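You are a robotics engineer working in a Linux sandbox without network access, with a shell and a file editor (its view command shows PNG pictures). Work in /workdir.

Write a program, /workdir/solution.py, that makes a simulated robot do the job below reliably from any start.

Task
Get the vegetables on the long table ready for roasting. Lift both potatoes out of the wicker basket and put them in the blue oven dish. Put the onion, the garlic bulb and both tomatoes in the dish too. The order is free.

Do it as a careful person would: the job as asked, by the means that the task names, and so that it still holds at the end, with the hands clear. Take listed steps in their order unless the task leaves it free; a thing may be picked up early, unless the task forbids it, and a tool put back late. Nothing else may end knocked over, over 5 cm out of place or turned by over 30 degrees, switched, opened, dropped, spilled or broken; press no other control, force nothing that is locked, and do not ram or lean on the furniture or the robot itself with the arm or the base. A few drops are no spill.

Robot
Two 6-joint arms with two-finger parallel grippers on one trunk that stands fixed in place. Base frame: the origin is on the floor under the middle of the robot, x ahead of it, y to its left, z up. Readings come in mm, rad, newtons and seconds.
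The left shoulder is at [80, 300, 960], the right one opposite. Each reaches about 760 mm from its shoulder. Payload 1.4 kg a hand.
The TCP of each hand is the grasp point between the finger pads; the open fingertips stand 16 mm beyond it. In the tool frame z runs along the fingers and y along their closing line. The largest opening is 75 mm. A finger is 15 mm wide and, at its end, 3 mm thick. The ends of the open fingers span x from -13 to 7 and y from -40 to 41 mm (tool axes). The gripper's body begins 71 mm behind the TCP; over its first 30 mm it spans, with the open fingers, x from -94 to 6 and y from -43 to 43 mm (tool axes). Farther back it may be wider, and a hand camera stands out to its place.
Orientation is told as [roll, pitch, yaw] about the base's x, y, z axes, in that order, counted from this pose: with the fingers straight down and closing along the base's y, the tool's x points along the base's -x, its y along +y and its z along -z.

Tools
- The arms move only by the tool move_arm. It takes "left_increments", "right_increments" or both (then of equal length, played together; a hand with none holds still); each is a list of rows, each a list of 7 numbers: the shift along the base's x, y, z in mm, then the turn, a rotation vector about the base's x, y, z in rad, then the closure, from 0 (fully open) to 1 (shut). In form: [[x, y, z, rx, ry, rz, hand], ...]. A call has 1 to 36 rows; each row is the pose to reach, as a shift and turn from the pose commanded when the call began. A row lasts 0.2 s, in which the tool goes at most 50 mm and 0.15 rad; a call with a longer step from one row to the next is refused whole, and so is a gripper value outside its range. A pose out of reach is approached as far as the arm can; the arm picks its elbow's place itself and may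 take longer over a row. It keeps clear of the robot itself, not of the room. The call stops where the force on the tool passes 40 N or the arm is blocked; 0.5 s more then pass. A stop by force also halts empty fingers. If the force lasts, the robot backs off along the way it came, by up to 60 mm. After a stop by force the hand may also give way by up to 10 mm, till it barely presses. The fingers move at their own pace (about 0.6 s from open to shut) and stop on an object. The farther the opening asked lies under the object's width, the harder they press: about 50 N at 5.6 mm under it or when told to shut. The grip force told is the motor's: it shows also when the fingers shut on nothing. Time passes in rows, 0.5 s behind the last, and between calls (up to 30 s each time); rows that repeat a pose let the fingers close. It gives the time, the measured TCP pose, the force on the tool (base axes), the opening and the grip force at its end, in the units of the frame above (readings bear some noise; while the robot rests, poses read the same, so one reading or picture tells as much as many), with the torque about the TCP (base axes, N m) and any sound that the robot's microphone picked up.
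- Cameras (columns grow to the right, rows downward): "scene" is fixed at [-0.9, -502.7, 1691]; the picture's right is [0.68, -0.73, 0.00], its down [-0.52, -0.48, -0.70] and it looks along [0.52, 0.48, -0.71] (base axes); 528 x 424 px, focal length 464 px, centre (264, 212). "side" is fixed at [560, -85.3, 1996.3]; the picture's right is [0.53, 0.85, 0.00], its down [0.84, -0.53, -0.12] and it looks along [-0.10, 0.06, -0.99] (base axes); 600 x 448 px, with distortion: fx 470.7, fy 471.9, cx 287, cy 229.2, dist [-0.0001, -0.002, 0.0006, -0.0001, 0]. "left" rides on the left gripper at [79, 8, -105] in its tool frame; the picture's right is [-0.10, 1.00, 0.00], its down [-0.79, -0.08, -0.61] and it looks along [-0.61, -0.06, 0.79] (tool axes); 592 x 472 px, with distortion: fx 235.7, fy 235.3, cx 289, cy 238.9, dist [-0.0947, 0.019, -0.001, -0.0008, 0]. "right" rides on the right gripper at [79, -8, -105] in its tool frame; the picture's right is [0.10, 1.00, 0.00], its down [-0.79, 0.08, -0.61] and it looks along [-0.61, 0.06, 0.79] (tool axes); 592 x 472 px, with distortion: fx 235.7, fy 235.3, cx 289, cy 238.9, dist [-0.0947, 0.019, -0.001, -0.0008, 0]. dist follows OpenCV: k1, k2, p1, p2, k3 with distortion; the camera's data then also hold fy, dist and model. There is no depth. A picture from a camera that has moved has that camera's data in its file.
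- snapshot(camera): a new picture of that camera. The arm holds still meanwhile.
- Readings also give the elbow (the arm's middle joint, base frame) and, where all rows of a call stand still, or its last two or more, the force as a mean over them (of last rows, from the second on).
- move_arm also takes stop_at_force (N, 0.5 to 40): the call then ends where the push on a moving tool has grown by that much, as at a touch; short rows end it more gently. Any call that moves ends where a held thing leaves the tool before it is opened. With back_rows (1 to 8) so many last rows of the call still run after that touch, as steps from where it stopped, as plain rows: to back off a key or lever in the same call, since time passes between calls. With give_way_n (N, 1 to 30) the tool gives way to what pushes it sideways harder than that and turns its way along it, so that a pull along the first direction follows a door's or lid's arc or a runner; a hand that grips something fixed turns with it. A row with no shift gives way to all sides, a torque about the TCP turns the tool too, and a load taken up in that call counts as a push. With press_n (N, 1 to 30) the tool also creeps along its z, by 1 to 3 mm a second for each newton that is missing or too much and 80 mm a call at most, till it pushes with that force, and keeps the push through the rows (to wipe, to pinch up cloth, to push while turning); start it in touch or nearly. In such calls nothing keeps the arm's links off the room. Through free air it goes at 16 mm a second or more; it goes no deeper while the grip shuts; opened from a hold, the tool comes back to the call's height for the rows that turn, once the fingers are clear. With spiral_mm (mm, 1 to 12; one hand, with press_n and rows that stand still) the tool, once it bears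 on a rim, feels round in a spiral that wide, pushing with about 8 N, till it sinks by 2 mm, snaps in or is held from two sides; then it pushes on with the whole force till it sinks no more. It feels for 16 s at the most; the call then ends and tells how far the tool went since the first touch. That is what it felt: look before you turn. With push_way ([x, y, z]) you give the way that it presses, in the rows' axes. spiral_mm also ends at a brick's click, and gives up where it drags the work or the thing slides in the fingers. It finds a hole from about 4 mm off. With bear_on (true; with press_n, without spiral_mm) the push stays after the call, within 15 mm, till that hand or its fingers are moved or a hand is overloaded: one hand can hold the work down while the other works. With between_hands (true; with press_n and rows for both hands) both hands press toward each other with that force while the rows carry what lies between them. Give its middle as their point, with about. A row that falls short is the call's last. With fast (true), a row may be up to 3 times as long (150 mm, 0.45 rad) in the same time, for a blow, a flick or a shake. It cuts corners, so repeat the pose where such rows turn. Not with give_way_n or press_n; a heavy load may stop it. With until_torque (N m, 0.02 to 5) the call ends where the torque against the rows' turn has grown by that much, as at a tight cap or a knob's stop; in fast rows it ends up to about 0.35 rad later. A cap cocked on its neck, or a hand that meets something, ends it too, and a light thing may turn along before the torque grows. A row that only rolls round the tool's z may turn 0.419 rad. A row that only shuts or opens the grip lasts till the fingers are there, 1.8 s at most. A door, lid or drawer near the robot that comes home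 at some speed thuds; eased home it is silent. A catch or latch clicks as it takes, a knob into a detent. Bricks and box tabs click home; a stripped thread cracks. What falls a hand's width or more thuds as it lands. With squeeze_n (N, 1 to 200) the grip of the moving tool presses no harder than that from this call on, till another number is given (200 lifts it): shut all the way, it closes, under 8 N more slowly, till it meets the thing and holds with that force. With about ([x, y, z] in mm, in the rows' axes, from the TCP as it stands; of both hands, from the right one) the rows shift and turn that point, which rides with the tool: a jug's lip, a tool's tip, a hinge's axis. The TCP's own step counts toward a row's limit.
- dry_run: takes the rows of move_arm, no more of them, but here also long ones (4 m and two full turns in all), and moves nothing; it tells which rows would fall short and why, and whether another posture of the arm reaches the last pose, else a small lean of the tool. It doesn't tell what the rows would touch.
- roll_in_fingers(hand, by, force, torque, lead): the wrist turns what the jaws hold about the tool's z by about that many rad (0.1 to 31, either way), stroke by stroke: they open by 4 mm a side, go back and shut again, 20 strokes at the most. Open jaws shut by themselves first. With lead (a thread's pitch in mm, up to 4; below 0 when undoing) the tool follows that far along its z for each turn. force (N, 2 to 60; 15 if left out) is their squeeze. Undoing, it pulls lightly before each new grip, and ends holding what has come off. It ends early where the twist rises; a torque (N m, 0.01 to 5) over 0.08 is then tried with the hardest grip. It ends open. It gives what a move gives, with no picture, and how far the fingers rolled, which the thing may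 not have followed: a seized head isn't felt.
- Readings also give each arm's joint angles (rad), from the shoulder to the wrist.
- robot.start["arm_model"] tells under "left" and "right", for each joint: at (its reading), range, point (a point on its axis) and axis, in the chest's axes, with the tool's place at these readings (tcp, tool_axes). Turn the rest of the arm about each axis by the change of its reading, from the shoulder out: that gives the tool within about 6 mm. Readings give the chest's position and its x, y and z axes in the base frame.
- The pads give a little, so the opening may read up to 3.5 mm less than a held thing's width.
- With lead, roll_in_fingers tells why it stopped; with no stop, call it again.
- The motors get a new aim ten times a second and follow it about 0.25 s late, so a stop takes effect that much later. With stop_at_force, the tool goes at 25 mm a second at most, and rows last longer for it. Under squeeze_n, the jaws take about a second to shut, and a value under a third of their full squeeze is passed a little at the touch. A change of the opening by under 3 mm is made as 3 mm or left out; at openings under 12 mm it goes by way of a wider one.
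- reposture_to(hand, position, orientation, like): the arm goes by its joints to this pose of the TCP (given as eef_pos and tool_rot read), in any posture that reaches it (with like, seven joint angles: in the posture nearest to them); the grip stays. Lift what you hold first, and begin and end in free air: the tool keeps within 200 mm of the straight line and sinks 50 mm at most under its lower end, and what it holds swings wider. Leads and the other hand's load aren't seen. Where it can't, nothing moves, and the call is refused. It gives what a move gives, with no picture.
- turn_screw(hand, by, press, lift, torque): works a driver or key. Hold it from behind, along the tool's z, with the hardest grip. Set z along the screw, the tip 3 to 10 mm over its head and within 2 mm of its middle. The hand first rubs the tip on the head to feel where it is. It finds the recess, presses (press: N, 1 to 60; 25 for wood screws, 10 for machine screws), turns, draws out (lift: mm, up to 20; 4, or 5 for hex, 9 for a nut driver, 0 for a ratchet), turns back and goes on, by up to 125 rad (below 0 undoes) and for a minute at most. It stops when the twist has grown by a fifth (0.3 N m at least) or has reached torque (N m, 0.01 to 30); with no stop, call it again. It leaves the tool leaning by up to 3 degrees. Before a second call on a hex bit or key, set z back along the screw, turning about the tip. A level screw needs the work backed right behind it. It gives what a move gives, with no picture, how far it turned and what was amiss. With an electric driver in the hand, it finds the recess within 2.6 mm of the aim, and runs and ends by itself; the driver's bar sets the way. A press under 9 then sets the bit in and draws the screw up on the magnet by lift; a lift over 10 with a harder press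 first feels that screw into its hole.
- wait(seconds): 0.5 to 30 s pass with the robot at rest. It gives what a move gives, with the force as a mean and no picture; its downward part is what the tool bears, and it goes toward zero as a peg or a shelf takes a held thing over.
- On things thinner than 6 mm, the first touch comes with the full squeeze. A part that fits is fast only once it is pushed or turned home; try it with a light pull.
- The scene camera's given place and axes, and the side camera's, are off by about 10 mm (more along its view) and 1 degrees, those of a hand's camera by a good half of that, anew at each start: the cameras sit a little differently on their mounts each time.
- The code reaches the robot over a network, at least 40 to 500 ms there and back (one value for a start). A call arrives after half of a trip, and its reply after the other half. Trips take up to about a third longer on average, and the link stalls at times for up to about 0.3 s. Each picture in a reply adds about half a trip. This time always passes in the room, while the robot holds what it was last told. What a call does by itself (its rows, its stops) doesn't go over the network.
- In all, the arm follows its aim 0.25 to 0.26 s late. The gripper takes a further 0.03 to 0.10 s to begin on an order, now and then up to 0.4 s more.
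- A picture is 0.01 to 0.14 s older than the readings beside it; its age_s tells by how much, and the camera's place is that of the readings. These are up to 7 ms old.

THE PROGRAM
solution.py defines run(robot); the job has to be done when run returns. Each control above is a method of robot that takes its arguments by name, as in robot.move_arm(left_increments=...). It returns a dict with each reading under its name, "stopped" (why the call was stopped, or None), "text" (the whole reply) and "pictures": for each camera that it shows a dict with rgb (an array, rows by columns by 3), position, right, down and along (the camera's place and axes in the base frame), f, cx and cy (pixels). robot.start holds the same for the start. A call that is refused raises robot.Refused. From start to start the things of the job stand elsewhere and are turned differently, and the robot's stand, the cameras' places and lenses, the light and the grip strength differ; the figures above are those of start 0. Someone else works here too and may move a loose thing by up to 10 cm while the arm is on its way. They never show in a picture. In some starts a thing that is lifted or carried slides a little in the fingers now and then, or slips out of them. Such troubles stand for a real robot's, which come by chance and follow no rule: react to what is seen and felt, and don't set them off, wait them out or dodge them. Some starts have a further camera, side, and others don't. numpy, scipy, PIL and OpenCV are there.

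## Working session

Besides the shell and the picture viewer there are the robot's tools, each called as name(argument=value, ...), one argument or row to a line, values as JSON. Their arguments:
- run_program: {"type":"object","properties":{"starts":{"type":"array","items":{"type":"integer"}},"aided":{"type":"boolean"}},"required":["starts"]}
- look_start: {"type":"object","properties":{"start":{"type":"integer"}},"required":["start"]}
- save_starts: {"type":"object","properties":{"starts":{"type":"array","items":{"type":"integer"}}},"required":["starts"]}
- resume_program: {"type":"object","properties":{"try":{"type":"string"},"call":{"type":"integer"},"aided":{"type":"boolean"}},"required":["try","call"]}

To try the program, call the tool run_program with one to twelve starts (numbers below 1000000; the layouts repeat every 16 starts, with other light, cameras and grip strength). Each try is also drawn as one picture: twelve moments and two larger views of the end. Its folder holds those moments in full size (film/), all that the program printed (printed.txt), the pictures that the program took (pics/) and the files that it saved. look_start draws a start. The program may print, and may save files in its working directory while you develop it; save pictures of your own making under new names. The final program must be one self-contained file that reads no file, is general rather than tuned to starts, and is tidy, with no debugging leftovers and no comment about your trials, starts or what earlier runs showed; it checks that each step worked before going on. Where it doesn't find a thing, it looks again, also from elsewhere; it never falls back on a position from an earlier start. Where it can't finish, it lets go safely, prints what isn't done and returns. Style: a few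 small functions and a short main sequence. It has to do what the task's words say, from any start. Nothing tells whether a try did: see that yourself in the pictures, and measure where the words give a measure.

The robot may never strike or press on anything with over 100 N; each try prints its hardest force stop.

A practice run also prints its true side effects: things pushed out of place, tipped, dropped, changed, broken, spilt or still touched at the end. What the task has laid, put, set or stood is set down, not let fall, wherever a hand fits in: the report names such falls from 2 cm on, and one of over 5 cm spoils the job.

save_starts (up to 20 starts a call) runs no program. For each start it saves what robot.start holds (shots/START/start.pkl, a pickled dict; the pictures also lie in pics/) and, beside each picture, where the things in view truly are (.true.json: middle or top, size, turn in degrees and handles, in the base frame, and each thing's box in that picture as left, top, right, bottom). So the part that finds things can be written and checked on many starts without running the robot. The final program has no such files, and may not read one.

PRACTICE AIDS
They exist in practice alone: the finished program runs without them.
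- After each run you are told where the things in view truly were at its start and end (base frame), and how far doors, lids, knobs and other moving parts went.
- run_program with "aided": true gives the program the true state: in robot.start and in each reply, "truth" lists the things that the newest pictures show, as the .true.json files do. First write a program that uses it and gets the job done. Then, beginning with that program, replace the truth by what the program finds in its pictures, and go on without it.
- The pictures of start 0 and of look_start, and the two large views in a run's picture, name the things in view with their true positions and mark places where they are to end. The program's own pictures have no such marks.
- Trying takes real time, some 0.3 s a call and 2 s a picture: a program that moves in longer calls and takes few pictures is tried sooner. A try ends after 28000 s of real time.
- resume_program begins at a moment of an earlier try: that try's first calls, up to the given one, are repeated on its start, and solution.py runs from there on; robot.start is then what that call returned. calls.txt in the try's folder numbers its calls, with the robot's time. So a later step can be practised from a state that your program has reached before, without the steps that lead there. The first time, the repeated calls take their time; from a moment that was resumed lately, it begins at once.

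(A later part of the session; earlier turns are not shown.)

```bash
cd /workdir && ls && wc -l final.py shim.py && cat final.py
```

```text
aided1.py
aided2.py
aided3.py
aided4.py
base.py
cams.pkl
col.pkl
data.py
dev.py
final.py
pics
plan0.py
runs
see.py
shim.py
shots
solution.py
start0
t1.py
t10.py
t11.py
t12.py
t13.py
t14.py
t15.py
t16.py
t17.py
t18.py
t19.py
t2.py
t20.py
t21.py
t22.py
t23.py
t24.py
t25.py
t26.py
t27.py
t28.py
t29.py
t3.py
t30.py
t4.py
t5.py
t6.py
t7.py
t8.py
t9.py
tools.py
v
veg0.pkl
veg1.pkl
ves0.pkl
ves1.pkl
vis0.py
  697 final.py
   84 shim.py
  781 total
"""Puts the potatoes, the onion, the garlic bulb and the tomatoes into the oven dish.

Things are found by fitting their outlines to the edges and colours that the hand cameras see.
Each vegetable is looked at again on the way to it, gripped, and set down on a free spot of the dish.
Lengths are in mm in the base frame; a pose is [x, y, z, yaw, tilt about x, tilt about y, scale].
"""
from collections import Counter, namedtuple
from dataclasses import dataclass

import cv2
import numpy as np
from numpy.linalg import norm
from scipy.spatial.transform import Rotation

# A colour is a middle and a spread of (redness, yellowness), both in logarithms of channel ratios.
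Vegetable = namedtuple("Vegetable", "radii colour spread opening squeeze")
Vessel = namedtuple("Vessel", "half corner height depth wall handle colour spread")
VEGETABLES = {
    "potato": Vegetable((35, 23, 20.5), (0.06, 0.56), (0.06, 0.15), 62, 25),
    "onion": Vegetable((30, 30, 27), (0.12, 0.40), (0.07, 0.07), 75, 25),
    "garlic": Vegetable((26, 21, 15), (0.05, 0.09), (0.07, 0.08), 75, 25),
    "tomato": Vegetable((28, 28, 21), (0.78, 0.43), (0.3, 0.2), 75, 12),
}
VESSELS = {
    "dish": Vessel((148.5, 107.5), 30, 60, 54, ((0, 45, 54), (2, 18, 26)), 27, (-0.2, -0.75), (0.4, 0.4)),
    "basket": Vessel((101, 101), 101, 83, 76, ((0, 35, 62, 76), (2, 13, 28, 45)), 0, (0.2, 0.8), (0.25, 0.3)),
}
WANTED = Counter(potato=2, onion=1, garlic=1, tomato=2)
TABLE, CARRY_HEIGHT = 905.0, 1060.0
SURE_VEGETABLE, SURE_VESSEL = 0.5, 0.6

UP = np.array([0.0, 0.0, 1.0])
RING = np.array([(np.cos(angle), np.sin(angle), 0) for angle in np.arange(32) * np.pi / 16])
FINGERS_DOWN = np.diag([-1.0, 1.0, -1.0])
FULL_OPENING, EMPTY_GRIP = 75.0, 25.0
PAD = np.array([-5.0, 0.0, 1.0])
CAMERA = np.array([79.0, 0.0, -105.0])
FINGER_OUTLINE = np.array([(3.5, 60, -41), (3.7, 44.1, -2.3), (3.7, 41.7, 13.7), (3.7, 37.5, 14),
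                           (-8.4, 37.5, 13.7), (-44.6, 37.5, -36)])


# Geometry

def unit(vector):
    return vector / norm(vector, axis=-1, keepdims=True)


def spin(vector):
    return Rotation.from_rotvec(vector).as_matrix()


def turn_between(first, second):
    return Rotation.from_matrix(second @ first.T).as_rotvec()


def attitude(poses):
    return Rotation.from_euler("zxy", poses[..., 3:6]).as_matrix()


def grid(*axes):
    return np.stack(np.meshgrid(*axes, indexing="ij"), -1).reshape(-1, len(axes)).astype(float)


def polyline(corners, count):
    corners = np.array(corners, float)
    length = np.r_[0, np.cumsum(norm(np.diff(corners, axis=0), axis=1))]
    return np.stack([np.interp(np.linspace(0, length[-1], count), length, column) for column in corners.T], -1)


def outlines(eye, kind, poses):
    """The rim of a vessel, or the silhouette of a vegetable as seen from the eye, for each pose."""
    axes, centres = attitude(poses), poses[..., None, :3]
    if kind in VESSELS:
        vessel, way = VESSELS[kind], RING @ spin(0.1 * UP)
        rim = vessel.corner * way + np.sign(way) * np.r_[np.subtract(vessel.half, vessel.corner), 0]
        return centres + polyline(np.r_[rim, rim[:1]], 65)[:-1] @ axes.swapaxes(-1, -2)
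    radii = VEGETABLES[kind].radii * poses[..., None, 6:]
    sight = (eye - centres) @ axes / radii
    far = norm(sight, axis=-1, keepdims=True)
    side = unit(np.cross(sight, (0.01, 0.02, 1)))
    ring = (RING[:, :1] * side + RING[:, 1:2] * np.cross(sight / far, side)) * np.sqrt(np.maximum(1 - far**-2, 0.01))
    return centres + (sight / far**2 + ring) * radii @ axes.swapaxes(-1, -2)


@dataclass(eq=False)
class Thing:
    """A vegetable, placed by its middle, or a vessel, placed by the middle of its rim."""
    kind: str
    pose: np.ndarray
    score: float = 0.0

    @property
    def centre(self):
        return self.pose[:3]

    def local(self, points):
        return (points - self.centre) @ attitude(self.pose)

    def beyond_rim(self, points):
        vessel = VESSELS[self.kind]
        out = abs(self.local(points)[..., :2]) - vessel.half + vessel.corner
        return norm(np.maximum(out, 0), axis=-1) + np.minimum(out.max(-1), 0) - vessel.corner

    def floor(self, step):
        """Points on a vessel's floor on which a vegetable can lie."""
        steps = np.arange(-150 // step, 150 // step + 1) * step
        points = self.centre + grid(steps, steps, [-VESSELS[self.kind].depth]) @ attitude(self.pose).T
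        return points[self.beyond_rim(points) < -30]

    def hides(self, eye, points):
        low, high = self.local(points)[..., 2:], self.local(eye)[2]
        crossing = points + np.clip(low / (low - high), 0, 1) * (eye - points)
        return (self.beyond_rim(points) < 0) != (self.beyond_rim(crossing) < 0)

    def gap(self, points):
        """How far the points are from the thing's surface; below zero inside it."""
        local = self.local(points)
        if self.kind in VEGETABLES:
            return norm(local, axis=-1) * (1 - 1 / (1e-6 + norm(local / VEGETABLES[self.kind].radii, axis=-1)))
        vessel, beyond, depth = VESSELS[self.kind], self.beyond_rim(points), -local[..., 2]
        inside = np.minimum(-beyond - np.interp(depth, *vessel.wall), vessel.depth - depth + 3)
        outside = beyond - 3 - vessel.handle * (abs(local[..., 1]) < 0.65 * vessel.half[1])
        return np.maximum(np.maximum(inside, outside), -depth - 3)


# Seeing

class View:
    """One picture of a hand camera, with the place that it was taken from."""

    def __init__(self, picture, shift=0.0):
        self.picture, self.eye, self.maps = picture, picture["position"] + shift, {}
        self.axes = np.array([picture["right"], picture["down"], picture["along"]])

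    def log_colours(self, blur):
        return np.log(cv2.GaussianBlur(self.picture["rgb"].astype(np.float32), (0, 0), blur) + 12)

    def edges(self, blur):
        """Each pixel's edge direction as a doubled angle, as long as the edge stands out from its surroundings."""
        if blur not in self.maps:
            tone = self.log_colours(blur) @ np.float32([[1 / 3, 2, 0], [1 / 3, -2, 1.5], [1 / 3, 0, -1.5]])
            slope = (cv2.Sobel(tone, -1, 1, 0) + 1j * cv2.Sobel(tone, -1, 0, 1)) * blur / 8
            power = (abs(slope) ** 2).sum(2)
            edges = (slope**2).sum(2) / (power / 2 + cv2.GaussianBlur(power, (0, 0), 3 * blur) + 0.015**2)
            self.maps[blur] = np.dstack([edges.real, edges.imag]).astype(np.float32)
        return self.maps[blur]

    def likeness(self, kind):
        if kind not in self.maps:
            model = (VEGETABLES | VESSELS)[kind]
            colour = self.log_colours(1) @ np.float32([[1, 0], [-1.55, 1], [0.55, -1]])
            self.maps[kind] = np.exp(-norm((colour - model.colour) / model.spread, axis=2) ** 2 / 2).astype(np.float32)
        return self.maps[kind]

    def pixels(self, points):
        """Where points show in the picture, as column + 1j * row."""
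        lens = self.picture
        k1, k2, p1, p2, k3 = lens.get("dist", np.zeros(5))
        x, y, z = np.moveaxis((points - self.eye) @ self.axes.T, -1, 0)
        x, y = (x, y) / np.maximum(z, np.hypot(x, y) / 2.5)
        r = x * x + y * y
        gain = 1 + r * (k1 + r * (k2 + r * k3))
        x, y = x * gain + 2 * p1 * x * y + p2 * (r + 2 * x * x), y * gain + 2 * p2 * x * y + p1 * (r + 2 * y * y)
        return lens["cx"] + lens["f"] * x + 1j * (lens["cy"] + lens.get("fy", lens["f"]) * y)

    def sample(self, image, pixels):
        rows = pixels.reshape(-1, pixels.shape[-1])
        parts = [cv2.remap(image, part.real.astype(np.float32), part.imag.astype(np.float32), cv2.INTER_LINEAR)
                 for part in np.array_split(rows, 1 + len(rows) // 30000)]
        return np.concatenate(parts).reshape(pixels.shape + image.shape[2:])

    def trace(self, points):
        """The pixels of outlines and their normals."""
        pixels = self.pixels(points)
        step = np.gradient(pixels, axis=-1)
        return pixels, 1j * step / (abs(step) + 1e-9)

    def match(self, pixels, normals, blur):
        edges = self.sample(self.edges(blur), pixels)
        return ((edges[..., 0] + 1j * edges[..., 1]) * normals.conj() ** 2).real

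    def refine(self, outline, guesses, sigma, widths, seen=1.0):
        """Draws each guess's outline onto the edges in ever narrower bands; sigma is the guesses' uncertainty."""
        poses, steps = guesses, np.linspace(-3, 3, 19)
        for width in widths:
            pixels, normals = self.trace(outline(poses))
            across = normals[..., None]
            match = self.match(pixels[..., None] + across * steps * width / 3, across, max(1, width // 3))
            match *= np.exp(-steps**2 / 27)
            offset, weight = steps[match.argmax(-1)], np.clip(match.max(-1) * seen - 0.2, 0, 1) ** 2
            nudged = np.stack([self.pixels(outline(poses + nudge)) for nudge in np.diag(sigma) / 100], 1)
            slopes = ((nudged - pixels[:, None]) * normals[:, None].conj()).real * 300 / width
            change, strain = np.zeros_like(poses), (poses - guesses) / sigma
            for _ in range(5):
                pull = slopes * (weight / (1 + (offset - np.einsum("nk,nkm->nm", change, slopes)) ** 2))[:, None]
                stiffness = pull @ slopes.swapaxes(1, 2) + np.eye(len(sigma))
                change = np.linalg.solve(stiffness, pull @ offset[..., None] - strain[..., None])[..., 0]
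            poses = poses + change * sigma
        return poses


def peaks(poses, scores, apart, count):
    """The best poses that differ by at least so much in x, y, z or yaw."""
    chosen = []
    while len(chosen) < count and len(poses):
        chosen.append(poses[scores.argmax()])
        others = (abs(poses - chosen[-1])[:, :4] > apart).any(1)
        poses, scores = poses[others], scores[others]
    return np.array(chosen)


def vessel_scores(view, kind, poses, blur):
    """Edges along the rim, and the right colour on the dish's handles or inside the basket."""
    marks = grid((-165, -155, 155, 165), range(-40, 41, 20), [-3]) if kind == "dish" else 70 * RING
    colour = view.sample(view.likeness(kind), view.pixels(poses[:, None, :3] + marks @ attitude(poses).swapaxes(1, 2)))
    return view.match(*view.trace(outlines(view.eye, kind, poses)), blur).mean(1) + 0.3 * colour.mean(1)


def find_vessel(view, kind, around, span):
    xs, ys = (np.arange(middle - half, middle + half, 14) for middle, half in zip(around, span))
    yaws = np.arange(0, np.pi, 0.13) if kind == "dish" else [0]
    poses = grid(xs, ys, TABLE + VESSELS[kind].height + np.array([-15, 0, 15]), yaws, [0], [0], [1])
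    poses = peaks(poses, vessel_scores(view, kind, poses, 4), (15, 15, 1, 0.15), 150)
    sigma = np.array([25, 25, 15, 0.1 if kind == "dish" else 1e-3, 0.05, 0.05, 1e-3])
    for _ in range(2):
        poses = view.refine(lambda p: outlines(view.eye, kind, p), poses, sigma, (15, 9, 9, 5, 5, 3))
        scores = vessel_scores(view, kind, poses, 1)
        best = poses[scores.argmax()]
        poses = np.r_[[best], np.r_[best[:4], 0, 0, 1] + np.random.default_rng(0).normal(0, 0.6 * sigma, (100, 7))]
    return Thing(kind, best, scores.max())


def in_sight(view, points, vessels):
    return ~np.any([vessel.hides(view.eye, points) for vessel in vessels], 0)


def vegetable_scores(view, kind, poses, vessels, blur):
    """Edges along the silhouette, and the right colour inside it but not around it."""
    points = outlines(view.eye, kind, poses)
    pixels, normals = view.trace(points)
    middle = pixels.mean(1, keepdims=True)
    colour = sum(weight * view.sample(view.likeness(kind), middle + size * (pixels - middle))
                 for size, weight in ((0.35, 0.15), (0.75, 0.25), (1.3, -0.2)))
    return ((view.match(pixels, normals, blur) + colour) * in_sight(view, points, vessels)).mean(1)


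def fit_vegetable(view, kind, spots, vessels, yaw=None):
    """The likeliest places of one kind of vegetable that rests on one of the spots."""
    long, wide, high = VEGETABLES[kind].radii
    yaws = np.arange(0, np.pi, np.pi / 6) if long > wide and yaw is None else [yaw or 0]
    centres = spots + high * UP
    poses = np.concatenate([np.c_[centres, np.tile((each, 0, 0, 1), (len(spots), 1))] for each in yaws])
    blur = 1 if norm(spots.mean(0) - view.eye) > 220 else 2
    poses = peaks(poses, vegetable_scores(view, kind, poses, vessels, 2 * blur), (10, 10, 10, 0.6), 40)
    height, scale = (4, 0.04) if kind == "potato" else (10, 0.02)
    sigma = np.array([15, 15, height, 0.3 if len(yaws) > 1 else 1e-3, 1e-3, 1e-3, scale])
    seen = in_sight(view, outlines(view.eye, kind, poses), vessels)
    poses = view.refine(lambda p: outlines(view.eye, kind, p), poses, sigma, (6 * blur, 4 * blur, 3 * blur), seen)
    return [Thing(kind, *fit) for fit in zip(poses, vegetable_scores(view, kind, poses, vessels, blur))]


def find_vegetables(view, counts, spots, vessels, known=()):
    """Adds the surest vegetables to the known ones, up to the given count of each kind."""
    found = list(known)
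    options = [thing for kind in counts for thing in fit_vegetable(view, kind, spots, vessels)]
    for thing in sorted(options, key=lambda option: -option.score):
        apart = all(norm((thing.centre - other.centre)[:2]) > 36 for other in found)
        if thing.score > SURE_VEGETABLE and apart and kinds(found)[thing.kind] < counts[thing.kind]:
            found.append(thing)
    return found


def kinds(things):
    return Counter(thing.kind for thing in things)


# Moving

class Arm:
    """One arm. It keeps the commanded pose (aim) beside the measured one, since the soft joints trail it."""

    def __init__(self, robot, side):
        self.robot, self.side, self.opening, self.mount = robot, side, FULL_OPENING, np.zeros(3)
        self.sign = 1 if side == "left" else -1
        self.shoulder = np.array([60.0, 300.0 * self.sign, 960.0])
        self.read(robot.start)
        self.aim, self.aim_axes = self.position, self.axes

    def read(self, reply):
        self.position = np.array(reply[f"{self.side}_eef_pos"], float)
        self.axes = Rotation.from_euler("xyz", reply[f"{self.side}_tool_rot"]).as_matrix() @ FINGERS_DOWN
        self.width, self.stopped = reply[f"{self.side}_grip_width"], reply["stopped"]

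    def holds(self):
        return self.opening == 0 and self.width > EMPTY_GRIP

    def reaches(self, position, axes, spare=0.0):
        """Whether the links are long enough for a pose and the wrist bends far enough."""
        wrist = position + axes @ np.array([-44.0, 0.0, -166.3]) - self.shoulder
< truncated lines 359-439 >
...ax()
        self.opening = FULL_OPENING
        self.move(positions[steepest], axes[steepest], 30)
        return self.look()

    def calibrate(self):
        """Finds where the camera sits against the fingers, whose edges stay put while the background changes."""
        views = [View(self.robot.start["pictures"][self.side])]
        self.move(np.array([480.0, self.shoulder[1], 1100.0]), FINGERS_DOWN)
        views.append(self.look())
        self.park()
        view = self.look()
        view.maps = {blur: np.mean([each.edges(blur) for each in views + [view]], 0) for blur in (1, 2)}
        fingers = np.r_[polyline(FINGER_OUTLINE, 45), polyline(FINGER_OUTLINE[::-1] * (1, -1, 1), 45)]

        def outline(shifts):
            return self.position + (fingers - shifts[:, None]) @ self.axes.T

        shifts = grid(np.arange(-18, 19, 1.5), np.arange(-18, 19, 1.5), range(-36, 37, 3)) @ view.axes @ self.axes
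        best = view.match(*view.trace(outline(shifts)), 2).mean(1).argmax()
        self.mount = view.refine(outline, shifts[[best]], np.full(3, 10.0), (4, 3))[0]


# Planning

STANCES = grid(range(5, 62, 2), range(-24, 25, 8), range(-72, 73, 12))
Hold = namedtuple("Hold", "kind shape pad source")


def hand_points(opening):
    """Points on the fingers and the camera, in the tool's axes."""
    back = polyline([(6, 4, 16), (6, 8, 0), (6, 34, -64)], 11)
    front = polyline([(-10, 4, 16), (-20, 7, 0), (-55, 28, -64)], 6)
    finger = np.r_[back, front, [(6, 0, 16)]] + (0, opening / 2, 0)
    stalk = polyline([(10, 0, -111), (70, 0, -111)], 7)
    camera = polyline([(70, 20, -112), (87, 20, -97), (104, 20, -113)], 5)
    return np.r_[finger, finger * (1, -1, 1), stalk, camera, camera * (1, -1, 1)]


def crowding(points, margins, obstacles, floor):
    """The cost of coming nearer to the floor or to obstacles than the margins; vegetables give way a little."""
    gaps = [points[..., 2] - floor + 4] + [thing.gap(points) + 4 * (thing.kind in VEGETABLES) for thing in obstacles]
    return sum(np.maximum(margins - gap, 0).max(-1) ** 2 for gap in gaps)


def hand_crowding(positions, axes, opening, obstacles, floor):
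    hand = hand_points(opening)
    return crowding(positions[..., None, :] + hand @ axes.swapaxes(-1, -2), 5 + 0.07 * norm(hand, axis=1), obstacles, floor)


def awkwardness(arm, positions, axes):
    lean, side, roll = STANCES.T
    return 0.3 * lean + (side / 8) ** 2 + (roll / 25) ** 2 + (axes[:, 2, 1] / 0.12) ** 2 + 1e6 * ~arm.reaches(positions, axes, 4)


def plan_grasp(arm, target, obstacles):
    """The cost of the best grasp, its tool axes and where it has the target in those axes."""
    model, axes = VEGETABLES[target.kind], arm.stances(target.centre, STANCES)
    cost = awkwardness(arm, target.centre - axes @ PAD, axes)
    if target.kind == "potato":
        cost += (axes[:, :, 1] @ attitude(target.pose)[:, 0] / 0.05) ** 2
    keep, rises = np.argsort(cost)[:300], np.array([[0.0], [3.0], [6.0]])
    axes = axes[keep]
    positions = target.centre - axes @ PAD + rises[..., None] * UP
    cost = cost[keep] + rises**2 + hand_crowding(positions, axes, model.opening, obstacles, target.centre[2] - model.radii[2] - 1)
    rise, stance = np.unravel_index(cost.argmin(), cost.shape)
    return cost.min(), axes[stance], (target.centre - positions[rise, stance]) @ axes[stance]


def plan_release(arm, hold, spot, obstacles):
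    """The cost of the best way to set the held vegetable on a spot, and the tool's pose for it."""
    axes = arm.stances(spot, STANCES)
    shapes = axes @ hold.shape
    centres = spot + norm(shapes[:, 2], axis=1)[:, None] * UP
    positions = centres - axes @ hold.pad
    cost = awkwardness(arm, positions, axes) + 150 * (1 - unit(shapes[:, :, 2])[:, 2])
    keep = np.argsort(cost)[:100]
    cost = cost[keep] + hand_crowding(positions[keep], axes[keep], min(arm.width + 15, FULL_OPENING), obstacles, spot[2])
    cost += crowding(centres[keep, None] + RING[::4] @ shapes[keep].swapaxes(1, 2), 11, obstacles, -np.inf)
    best = keep[cost.argmin()]
    return cost.min(), positions[best], axes[best]


def choose_spot(arm, hold, dish, obstacles, later):
    """A free spot in the dish that leaves good ones for the arms that bring the later vegetables."""
    spots = dish.floor(15)
    spots = spots[dish.beyond_rim(spots) < -45]
    room = [thing.gap(spots + 24 * UP) for thing in obstacles if thing.kind in VEGETABLES]
    taken = sum((np.maximum(45 - gap, 0) ** 2 / 4 for gap in room), np.zeros(len(spots)))
    own = np.array([plan_release(arm, hold, spot, obstacles)[0] if cost < 250 else 1e4 + cost for spot, cost in zip(spots, taken)])
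    stretch = {each: norm((spots - each.shoulder)[:, :2], axis=1) for each in [arm] + later}
    costs = np.array([own - 0.2 * stretch[arm]]
                     + [own if each is arm else taken + (np.maximum(stretch[each] - 520, 0) / 15) ** 2 for each in later])
    clash = np.maximum(80 - norm(spots[:, None] - spots, axis=-1), 0) ** 2 / 5
    plans = np.random.default_rng(0).integers(len(spots), size=(300, len(costs)))
    for turn in list(range(len(costs))) * 4:
        plans[:, turn] = (costs[turn] + clash[np.delete(plans, turn, 1)].sum(1)).argmin(1)
    totals = costs[np.arange(len(costs)), plans].sum(1) + clash[plans[:, :, None], plans[:, None]].sum((1, 2)) / 2
    return spots[plans[totals.argmin(), 0]]


# The job

class Unfinished(Exception):
    """The job cannot go on."""


class Kitchen:
    """The arms and what is known of the table."""

    def __init__(self, robot):
        self.arms = [Arm(robot, "left"), Arm(robot, "right")]
        self.dish = self.basket = None
        self.contents, self.lifted, self.misses = [], Counter(), []

    def due(self):
        return WANTED - kinds(self.contents)

    def vessels(self):
        return [vessel for vessel in (self.dish, self.basket) if vessel]

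    def in_basket(self, point):
        return self.basket is not None and self.basket.beyond_rim(np.r_[point[:2], TABLE]) < 0

    def nearer_arm(self, point):
        return self.arms[int(point[1] < 0)]

    def call(self, arm):
        """Clears the table for one arm."""
        self.arms[arm is self.arms[0]].park()
        return arm


def refit(arm, view, vessel, contents, span):
    """Finds a vessel anew and moves its contents along. Its apparent tilt is the hand's, so the view is levelled."""
    found = find_vessel(view, vessel.kind, vessel.centre, (span, span))
    if found.score < SURE_VESSEL:
        return False
    level = attitude(found.pose * (0, 0, 0, 0, 1, 1, 0)).T
    view.eye, view.axes = arm.position + level @ (view.eye - arm.position), view.axes @ level.T
    centre = arm.position + level @ (found.centre - arm.position)
    turn = (found.pose[3] - vessel.pose[3] + np.pi / 2) % np.pi - np.pi / 2
    for thing in contents + [vessel]:
        thing.pose = np.r_[centre + spin(turn * UP) @ (thing.centre - vessel.centre), thing.pose[3] + turn, 0, 0, 1]
    return True


def locate(kitchen, kind):
    """Searches the whole table for a vessel, from the arms' resting places and then from above."""
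    found = []
    for arm in kitchen.arms:
        arm.park()
        found.append(find_vessel(arm.look(), kind, (540, 220 * arm.sign), (170, 340)))
    for point in LOOKOUTS:
        best = max(found, key=lambda thing: thing.score)
        if best.score > SURE_VESSEL + 0.1:
            return Thing(kind, best.pose * (1, 1, 1, 1, 0, 0, 1))
        found.append(find_vessel(kitchen.call(kitchen.nearer_arm(point)).peer(point), kind, point, (170, 170)))


def inspect_dish(kitchen, arm):
    """Notes what lies in the dish, and looks from the other side too if something seems to be missing."""
    found = None
    for side in (1, -1):
        view = kitchen.call(arm).peer(kitchen.dish.centre, side)
        if refit(arm, view, kitchen.dish, kitchen.contents + (found or []), 120):
            found = find_vegetables(view, kitchen.lifted, kitchen.dish.floor(5), [kitchen.dish], found or [])
            if kinds(found) == kitchen.lifted:
                break
    if found is None:
        raise Unfinished("the dish is not to be seen")
    kitchen.contents = found


def survey(kitchen, arm, point, side):
    """The vegetables still due that lie around a point, in the basket or on the table."""
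    view = arm.peer(point, side)
    if kitchen.in_basket(point) and refit(arm, view, kitchen.basket, [], 130):
        spots = kitchen.basket.floor(4)
    else:
        spots = np.r_[point[:2], TABLE] + grid(range(-190, 191, 6), range(-190, 191, 6), (-20, 0, 20))
        spots = spots[norm(spots - arm.shoulder, axis=1) < 720]
        spots = spots[np.all([vessel.beyond_rim(spots) > 10 for vessel in kitchen.vessels()], 0)]
    return find_vegetables(view, kitchen.due(), spots, kitchen.vessels())


def track(kitchen, arm, target, span):
    """Looks at the target again and corrects its place; false if it is no longer there.

    An outline tells the bearing better than the range. Among the basket's shadows it tells only the side,
    and the rim gives the rest.
    """
    view, in_basket = arm.look(), kitchen.in_basket(target.centre)
    if in_basket and span > 40 and not refit(arm, view, kitchen.basket, [target], span):
        return False
    steps = np.arange(-16, 17, 4) if in_basket else np.arange(-span, span + 1, 4)
    heights = [0] if in_basket else np.array([-0.5, 0, 0.5]) * span
    spots = target.centre + grid(steps, steps, heights) - VEGETABLES[target.kind].radii[2] * UP
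    fits = fit_vegetable(view, target.kind, spots, kitchen.vessels(), target.pose[3] if in_basket else None)
    best = max(fits, key=lambda thing: thing.score - (norm(thing.centre - target.centre) / span) ** 2 / 20)
    share = in_sight(view, outlines(view.eye, target.kind, target.pose), kitchen.vessels()).mean()
    if share < 0.6:
        return True
    shift, across, sight = best.centre - target.centre, arm.axes[:, 1], unit(target.centre - view.eye)
    shift = across * (shift @ across) if in_basket else shift - 0.4 * sight * (shift @ sight)
    target.pose = np.r_[target.centre + shift, best.pose[3:]]
    return best.score > 0.9 * SURE_VEGETABLE * share


def pick(kitchen, arm, target, axes, pad):
    """Closes in on the target under the camera's eye and grips it; gives the hold, or None."""
    model = VEGETABLES[target.kind]
    arm.opening = model.opening
    for offset, span, tolerance in ((80 * UP - 70 * axes[:, 2], 48, 45), (65 * UP, 28, 9), (0 * UP, 20, 6)):
        hidden = not offset.any() and kitchen.in_basket(target.centre)
        for _ in range(3):
            if not arm.move(target.centre - axes @ pad + offset, axes, 0.7 * tolerance, 40 if offset.any() else 16):
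                return None
            if not hidden and not track(kitchen, arm, target, span):
                return None
            if hidden or norm(target.centre - axes @ pad + offset - arm.position) < tolerance:
                break
    hold = Hold(target.kind, arm.axes.T @ attitude(target.pose) * model.radii,
                (target.centre - arm.position) @ arm.axes * (1, 0, 1), (arm.position, axes))
    arm.grip(0, model.squeeze)
    return hold if arm.holds() else None


def set_down(arm, position, axes):
    """Lowers the held vegetable and lets go; false, still holding, if something stops it well above the place."""
    if not arm.move(np.r_[position[:2], CARRY_HEIGHT - 10], axes, 10) or not arm.holds():
        return False
    arm.glide(position - 2 * UP, axes, 18)
    if arm.position[2] > position[2] + 28:
        return False
    arm.grip(min(arm.width + 10, FULL_OPENING))
    return True


def place(kitchen, arm, hold):
    """Carries the held vegetable to the dish and sets it on a free spot; false if it did not get there."""
    dish, due = kitchen.dish, kitchen.due() - Counter([hold.kind])
    later = [kitchen.nearer_arm(kitchen.basket.centre) if kind == "potato" and kitchen.basket else arm for kind in due.elements()]
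    for distance in (170, 210, 140):
        if not arm.rise() or not arm.holds():
            return False
        lookout = dish.centre - distance * unit((dish.centre - arm.shoulder) * (1, 1, 0)) + 135 * UP
        arm.move(lookout, arm.stances(lookout, (0, 0, 0)))
        if arm.holds() and refit(arm, arm.look(), dish, kitchen.contents, 120):
            obstacles = kitchen.vessels() + kitchen.contents
            _, position, axes = plan_release(arm, hold, choose_spot(arm, hold, dish, obstacles, later), obstacles)
            if set_down(arm, position, axes):
                return True
    return False


def let_go(arm, hold):
    """Puts back what the hand still holds, and lifts the hand clear."""
    if hold and arm.holds():
        arm.rise()
        set_down(arm, *hold.source)
    if arm.opening == 0:
        arm.grip(min(max(arm.width + 10, 55), FULL_OPENING))
    arm.rise()


def fetch(kitchen, point, side):
    """Tries to bring one vegetable from around a point to the dish; false if there is none to try."""
    arm = kitchen.call(kitchen.nearer_arm(point))
    things = survey(kitchen, arm, point, side)
    plans = [(*plan_grasp(arm, thing, kitchen.vessels() + [other for other in things if other is not thing]), thing)
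             for thing in things if sum(norm(thing.centre - miss) < 30 for miss in kitchen.misses) < 2]
    cost, axes, pad, target = min(plans, key=lambda plan: plan[0], default=(np.inf, None, None, None))
    if cost >= 1e6:
        return False
    seen_at, hold = target.centre, None
    try:
        hold = pick(kitchen, arm, target, axes, pad)
        if not (hold and place(kitchen, arm, hold)):
            print(f"The {target.kind} did not get into the dish; looking again.")
            kitchen.misses.append(seen_at)
    finally:
        let_go(arm, hold)
    if hold:
        kitchen.lifted = (kitchen.lifted + Counter([target.kind])) & WANTED
        inspect_dish(kitchen, arm)
    return True


LOOKOUTS = [(520, 430), (520, 230), (520, -230), (520, -430), (450, 60), (450, -60), (450, 600), (450, -600)]


def fill_dish(kitchen):
    for arm in kitchen.arms:
        arm.rise()
    for arm in kitchen.arms:
        arm.calibrate()
    kitchen.dish, kitchen.basket = locate(kitchen, "dish"), locate(kitchen, "basket")
    if not kitchen.dish:
        raise Unfinished("the dish was not found")
    for side in (1, -1, 1):
        kitchen.misses = []
        for point in LOOKOUTS[:2] + [None] * bool(kitchen.basket) + LOOKOUTS[2:]:
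            for _ in range(10):
                if not kitchen.due() or not fetch(kitchen, np.array(point or kitchen.basket.centre), side):
                    break


def run(robot):
    kitchen = Kitchen(robot)
    try:
        fill_dish(kitchen)
    except (Unfinished, robot.Refused) as trouble:
        print(f"Stopped: {trouble}")
    for arm in kitchen.arms:
        arm.park()
    due = ", ".join(kitchen.due().elements())
    print(f"Not done; not seen in the dish: {due}." if due else "All six vegetables are in the dish.")
```

```bash
cd /workdir && cat shim.py dev.py tools.py && ls runs
```

```text
# ---- development shim ----
import pickle, time, builtins, io
np.set_printoptions(precision=1, suppress=True, linewidth=200)
LOG, TRUTH, OUT, STATE = [], [], io.StringIO(), {}
def log(*a): builtins.print(*a, file=OUT)
def print(*a): builtins.print(*a); log('PRINT', *a)
def true(kind=None):
    out = []
    for t in TRUTH:
        for k in list(VEGETABLES) + list(VESSELS):
            if k in t['name'] and kind in (None, k):
                c = np.array(t['centre'], float)
                if k in VESSELS: c[2] = TABLE + VESSELS[k].height
                out.append(Thing(k, np.r_[c, np.radians(t['yaw']), 0, 0, 1]))
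    return out
def nearest(kind, p):
    return min(true(kind), key=lambda t: norm(t.centre - p), default=None)
def vs(t):
    n = nearest(t.kind, t.centre)
    return '%s %s s%.2f' % (t.kind, t.centre, t.score) + (' err %s' % (t.centre - n.centre) if n else '')
_read = Arm.read
def read(self, reply):
    _read(self, reply); self.reply = reply
    if reply.get('truth'): TRUTH[:] = reply['truth']
Arm.read = read
_glide = Arm.glide
def glide(self, p, a, pace=40.0):
    _glide(self, p, a, pace)
    log('     glide', self.side, p, 'err', self.position - p, 'rot', np.degrees(turn_between(a, self.axes)), 'F', self.reply[self.side + '_ft_force'], 'w', self.width, 't', self.reply['t'], '!! ' + self.stopped if self.stopped else '', '!! REACH' * ('out of reach' in self.reply['text']))
Arm.glide = glide
_grip = Arm.grip
def grip(self, o, s=12):
    if o and self.holds() and STATE.get('aided'):
        k = STATE['kind']; STATE['tag'] = 'down'; self.look(); n = nearest(k, self.position); d = nearest('dish', self.position)
        if n and d: log('   DOWN', k, 'true z above rest %.0f' % (n.centre[2] - 911 - VEGETABLES[k].radii[2]), 'vs planned in dish', (n.centre - d.centre - STATE['spot'])[:2], 'in tool', (n.centre - self.position) @ self.axes)
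    _grip(self, o, s); log('     grip', o, self.width, self.reply[self.side + '_grip_force'], '!! ' + self.stopped if self.stopped else '')
Arm.grip = grip
_look = Arm.look
def look(self):
    robot = self.robot; t0 = self.reply['t']
    class Spy:
        def wait(s, **k): return robot.wait(**k)
        def snapshot(s, **k):
            d = robot.snapshot(**k)
            if d.get('truth'): TRUTH[:] = d['truth']
            return d
    self.robot = Spy(); v = _look(self); self.robot = robot
    LOG.append(dict(tag=STATE.get('tag', ''), cam=self.side, pic=v.picture, truth=list(TRUTH), pos=self.position, axes=self.axes, width=self.width, mount=self.mount, args=STATE.get('args')))
    log('    look #%d' % (len(LOG) - 1), STATE.get('tag'), 'waited %.1f' % (self.reply['t'] - t0))
    return v
Arm.look = look
def wrap(name, before=None, after=None):
    f = globals()[name]
    def g(*a, **k):
        if before: before(*a, **k)
        t0 = time.process_time(); r = f(*a, **k)
        if after: log('  ', name, after(r, *a, **k), '(%.1fs)' % (time.process_time() - t0))
        return r
    globals()[name] = g
def tag(t, args=None): STATE.update(tag=t, args=pickle.loads(pickle.dumps(args)))
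P = lambda ts: [(t.kind, t.pose) for t in ts]
wrap('find_vessel', after=lambda r, *a: vs(r) + ' angles %s' % np.degrees(r.pose[3:6]))
wrap('refit', after=lambda r, arm, view, vessel, c, span: '%s %s' % (r, vs(vessel)))
wrap('fit_vegetable', after=lambda r, *a: ' | '.join('%s %s %.2f' % (t.kind, t.centre.round(), t.score) for t in [Thing(r[0].kind, p, max(x.score for x in r if (x.pose == p).all())) for p in peaks(np.array([x.pose for x in r]), np.array([x.score for x in r]), (25, 25, 99, 99), 3)]))
wrap('find_vegetables', after=lambda r, *a: ' | '.join(map(vs, r)))
wrap('locate', lambda k, kind: tag('locate ' + kind))
wrap('inspect_dish', lambda k, arm: tag('dish', (P(k.vessels()), dict(k.lifted))))
wrap('survey', lambda k, arm, p, side: (tag('survey', (P(k.vessels()), p, dict(k.due()))), log('SURVEY', p, side, dict(k.due()))))
wrap('track', lambda k, arm, t, span: tag('track%d %s' % (span, t.kind), (P(k.vessels()), P([t]), span)), lambda r, k, arm, t, span: '%s %s in tool %s' % (r, vs(t), (t.centre - arm.position) @ arm.axes))
wrap('pick', lambda k, arm, t, axes, pad: (STATE.update(kind=t.kind), log('PICK', vs(t), 'lean %.0f' % np.degrees(np.arccos(-axes[2, 2])))), lambda r, *a: r and r.pad)
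wrap('place', lambda k, arm, h: tag('place ' + h.kind, (P(k.vessels()), h.pad, h.shape)), lambda r, *a: r)
def spotted(r, arm, hold, dish, obstacles, later):
    STATE['spot'] = r - dish.centre; c, p, a = plan_release(arm, hold, r, obstacles)
    return '%s cost %.0f lean %.0f' % (r - dish.centre, c, np.degrees(np.arccos(-a[2, 2])))
wrap('choose_spot', after=spotted)
_run = run
def run(robot):
    STATE['aided'] = bool(robot.start.get('truth'))
    try: _run(robot)
    finally:
        for e in LOG: e['pic'] = dict(e['pic'], rgb=cv2.imencode('.png', e['pic']['rgb'])[1])
        pickle.dump(LOG, open('log.pkl', 'wb')); open('log.txt', 'w').write(OUT.getvalue())
from tools import *
import final as F
from final import *
np.set_printoptions(precision=2,suppress=True,linewidth=200)
def true(e,kind=None):
    out=[]
    for t in e['truth']:
        for k in list(VEGETABLES)+list(VESSELS):
            if k in t['name'] and kind in(None,k):
                c=np.array(t['centre'],float)
                if k in VESSELS:c[2]=TABLE+VESSELS[k].height
                out.append(Thing(k,np.r_[c,np.radians(t['yaw']),0,0,1]))
    return out
def logs(pattern,tags=None):
    for run in sorted(glob.glob('runs/'+pattern)):
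        if not os.path.exists(run+'/log.pkl'):continue
        for i,e in enumerate(pickle.load(open(run+'/log.pkl','rb'))):
            if e['cam'] in('left','right') and (tags is None or e['tag'].startswith(tags)):
                e['pic']['rgb']=cv2.imdecode(e['pic']['rgb'],1);e['run']=run[5:];e['i']=i;e['view']=View(e['pic'],e['axes']@e['mount']);yield e
def label(im,s,y=15):cv2.putText(im,s,(4,y),0,.55,(0,0,0),3);cv2.putText(im,s,(4,y),0,.55,(255,255,0),1);return im
def pics(pattern,idx,cols=4,scale=.8,path='v/a.png'):
    sheet([label(gam(e['pic']['rgb'],.8),'%s #%d %s'%(e['run'],e['i'],e['tag'])) for e in logs(pattern) if e['i'] in idx],cols,path,scale)
import pickle,json,glob,os
import numpy as np, cv2
np.set_printoptions(precision=3,suppress=True,linewidth=200)
def load(s): return pickle.load(open(f'shots/{s}/start.pkl','rb'))
def truth(s):
    out={}
    for f in glob.glob(f'shots/{s}/pics/*.true.json'):
        for t in json.load(open(f))['things']:
            out[(t['name'],tuple(t['centre']))]=t
    return sorted(out.values(),key=lambda t:t['name'])
def sheet(ims,cols,path,scale=1):
    h=max(i.shape[0] for i in ims);w=max(i.shape[1] for i in ims)
    rows=(len(ims)+cols-1)//cols
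    S=np.zeros((rows*h,cols*w,3),np.uint8)
    for k,i in enumerate(ims):
        S[k//cols*h:k//cols*h+i.shape[0],k%cols*w:k%cols*w+i.shape[1]]=i
    if scale!=1:S=cv2.resize(S,None,fx=scale,fy=scale,interpolation=cv2.INTER_AREA if scale<1 else cv2.INTER_CUBIC)
    cv2.imwrite(path,S[...,::-1])
def project(pic,P):
    P=np.asarray(P,float)-pic['position']
    x,y,z=P@pic['right'],P@pic['down'],P@pic['along']
    x,y=x/z,y/z
    k1,k2,p1,p2,k3=pic.get('dist',np.zeros(5));r=x*x+y*y;g=1+k1*r+k2*r*r+k3*r**3
    x,y=x*g+2*p1*x*y+p2*(r+2*x*x),y*g+p1*(r+2*y*y)+2*p2*x*y
    return np.stack([pic['cx']+pic['f']*x,pic['cy']+pic.get('fy',pic['f'])*y],-1)
def patch(pic,c,half=130,n=200):
    c=np.array(c,float);w=c-pic['position'];w/=np.linalg.norm(w)
    u=np.cross(w,[0,0,1.]);u/=np.linalg.norm(u);v=np.cross(w,u)
    s=np.linspace(-half,half,n)
    uv=project(pic,c+s[None,:,None]*u+s[:,None,None]*v).astype(np.float32)
    return cv2.remap(pic['rgb'],uv[...,0],uv[...,1],cv2.INTER_CUBIC)
def chan(im):
    f=cv2.GaussianBlur(im.astype(np.float32),(0,0),1.2)+6
    l=np.log(f);g=lambda a,lo,hi:np.repeat(np.clip((a-lo)/(hi-lo)*255,0,255).astype(np.uint8)[...,None],3,2)
    return [im,g(l.mean(2),2,5.5),g(l[...,0]-l[...,1],0,1.2),g(l[...,1]-l[...,2],0,1.5)]
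def getlog(run):
    log=pickle.load(open(run+'/log.pkl','rb'))
    for e in log:
        if e['pic']['rgb'].ndim<3:e['pic']['rgb']=cv2.imdecode(e['pic']['rgb'],1)
    return log
def dots(im,px,col=(0,255,0),r=1,k=1):
    for q in np.ravel(px):cv2.circle(im,(int(round(q.real*k+(k-1)/2)),int(round(q.imag*k+(k-1)/2))),r,col,-1)
def gam(im,g=.7):return (255*(im/255.)**g).astype(np.uint8)
002_start0
003_start1
006_start0
007_start0
007_start2
007_start3
007_start5
008_start10
008_start11
008_start4
008_start5
008_start6
008_start7
008_start8
008_start9
009_start7
010_start12
010_start7
011_start13
011_start14
011_start15
011_start16
011_start17
011_start18
011_start19
011_start20
011_start21
011_start22
011_start25
011_start27
```

```bash
cd /workdir && sed -n 255,375p final.py
```

```text
    height, scale = (4, 0.04) if kind == "potato" else (10, 0.02)
    sigma = np.array([15, 15, height, 0.3 if len(yaws) > 1 else 1e-3, 1e-3, 1e-3, scale])
    seen = in_sight(view, outlines(view.eye, kind, poses), vessels)
    poses = view.refine(lambda p: outlines(view.eye, kind, p), poses, sigma, (6 * blur, 4 * blur, 3 * blur), seen)
    return [Thing(kind, *fit) for fit in zip(poses, vegetable_scores(view, kind, poses, vessels, blur))]


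def find_vegetables(view, counts, spots, vessels, known=()):
    """Adds the surest vegetables to the known ones, up to the given count of each kind."""
    found = list(known)
    options = [thing for kind in counts for thing in fit_vegetable(view, kind, spots, vessels)]
    for thing in sorted(options, key=lambda option: -option.score):
        apart = all(norm((thing.centre - other.centre)[:2]) > 36 for other in found)
        if thing.score > SURE_VEGETABLE and apart and kinds(found)[thing.kind] < counts[thing.kind]:
            found.append(thing)
    return found


def kinds(things):
    return Counter(thing.kind for thing in things)


# Moving

class Arm:
    """One arm. It keeps the commanded pose (aim) beside the measured one, since the soft joints trail it."""

    def __init__(self, robot, side):
        self.robot, self.side, self.opening, self.mount = robot, side, FULL_OPENING, np.zeros(3)
        self.sign = 1 if side == "left" else -1
        self.shoulder = np.array([60.0, 300.0 * self.sign, 960.0])
        self.read(robot.start)
        self.aim, self.aim_axes = self.position, self.axes

    def read(self, reply):
        self.position = np.array(reply[f"{self.side}_eef_pos"], float)
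        self.axes = Rotation.from_euler("xyz", reply[f"{self.side}_tool_rot"]).as_matrix() @ FINGERS_DOWN
        self.width, self.stopped = reply[f"{self.side}_grip_width"], reply["stopped"]

    def holds(self):
        return self.opening == 0 and self.width > EMPTY_GRIP

    def reaches(self, position, axes, spare=0.0):
        """Whether the links are long enough for a pose and the wrist bends far enough."""
        wrist = position + axes @ np.array([-44.0, 0.0, -166.3]) - self.shoulder
        radius = norm(wrist[..., :2], axis=-1)
        lean = np.arctan2((axes[..., :2, 2] * wrist[..., :2]).sum(-1) / radius, -axes[..., 2, 2])
        out, up = radius - 20 - 74 * np.sin(lean), wrist[..., 2] + 74 * np.cos(lean)
        span = np.hypot(out, up)
        forearm = np.arctan2(out, up) + np.arccos(np.clip((span**2 + 252**2 - 264**2) / (2 * 252 * span), -1, 1))
        return (span < 511 - spare) & (lean + forearm > 1.43 + spare / 200)

    def leaned(self, position, axes):
        """The axes, leaned outward by as little as brings the position within reach."""
        hinge = unit(np.cross(position - self.shoulder, UP))
        options = spin(np.radians(np.arange(0, 70, 0.5))[:, None] * hinge) @ axes
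        return options[self.reaches(position, options).argmax()]

    def stances(self, point, angles):
        """Tool axes over a point for (outward lean, sideways lean, roll) in degrees."""
        heading = spin(np.arctan2(*(point - self.shoulder)[1::-1]) * UP)
        return heading @ Rotation.from_euler("YXZ", np.multiply(angles, (-1, 1, 1)), degrees=True).as_matrix() @ FINGERS_DOWN

    def send(self, rows, **options):
        rows_with_grip = [[*map(float, row), 1 - self.opening / FULL_OPENING] for row in rows]
        reply = self.robot.move_arm(**{f"{self.side}_increments": rows_with_grip}, **options)
        self.read(reply)
        self.aim, self.aim_axes = self.aim + rows[-1][:3], spin(rows[-1][3:]) @ self.aim_axes
        if self.stopped or "out of reach" in reply["text"]:
            self.aim, self.aim_axes = self.position, self.axes

    def glide(self, position, axes, pace=40.0):
        """Commands a straight move that starts and ends gently, at up to pace mm a row."""
        shift, turn = position - self.aim, turn_between(self.aim_axes, axes)
        path = [np.zeros(6)]
        for part in np.linspace(0, 1, 30)[1:]:
            leaned = self.leaned(self.aim + part * shift, spin(part * turn) @ self.aim_axes)
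            path.append(np.r_[part * shift, turn_between(self.aim_axes, leaned)])
        effort = np.r_[0, np.cumsum(norm(np.diff(path, axis=0) / np.repeat((pace, 0.13), 3), axis=1))]
        count = int(effort[-1]) + 5
        speed = np.minimum(np.minimum(np.arange(count) + 0.5, np.arange(count)[::-1] + 0.5), 4)
        marks = np.cumsum(speed) / speed.sum() * effort[-1]
        rows = np.stack([np.interp(marks, effort, column) for column in np.transpose(path)], -1)
        while len(rows):
            last, rest = rows[:36][-1], rows[36:]
            self.send(rows[:36])
            rows = [] if self.stopped else [np.r_[row[:3] - last[:3], turn_between(spin(last[3:]), spin(row[3:]))] for row in rest]

    def move(self, position, axes=None, tolerance=20.0, pace=40.0):
        """Goes to a pose and makes up for the joints' lag, within bounds; false if the arm was stopped."""
        axes = self.leaned(position, self.aim_axes if axes is None else axes)
        for _ in range(3):
            near = norm(position - self.position) < 40
            lag = np.clip(self.aim - self.position, (-10, -10, -12), (10, 10, 20)) * near
            self.glide(position + lag, axes, pace)
            if self.stopped or norm(position - self.position) < tolerance:
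                break
        return not self.stopped

    def grip(self, opening, squeeze=12):
        self.opening = opening
        self.send([np.zeros(6)] * 2, squeeze_n=squeeze)

    def rise(self):
        return self.move(np.r_[self.aim[:2], max(self.aim[2], CARRY_HEIGHT)])

    def park(self):
        home = np.array([380.0, self.shoulder[1], 1150.0])
        if norm(home - self.aim) > 40:
            self.move(home, FINGERS_DOWN)

    def look(self):
        """A picture, taken once the arm has come to rest."""
        for _ in range(6):
            before = self.position
            self.read(self.robot.wait(seconds=0.7))
            if norm(self.position - before) < 0.4:
                break
        return View(self.robot.snapshot(camera=self.side)["pictures"][self.side], self.axes @ self.mount)

    def peer(self, point, side=1):
```

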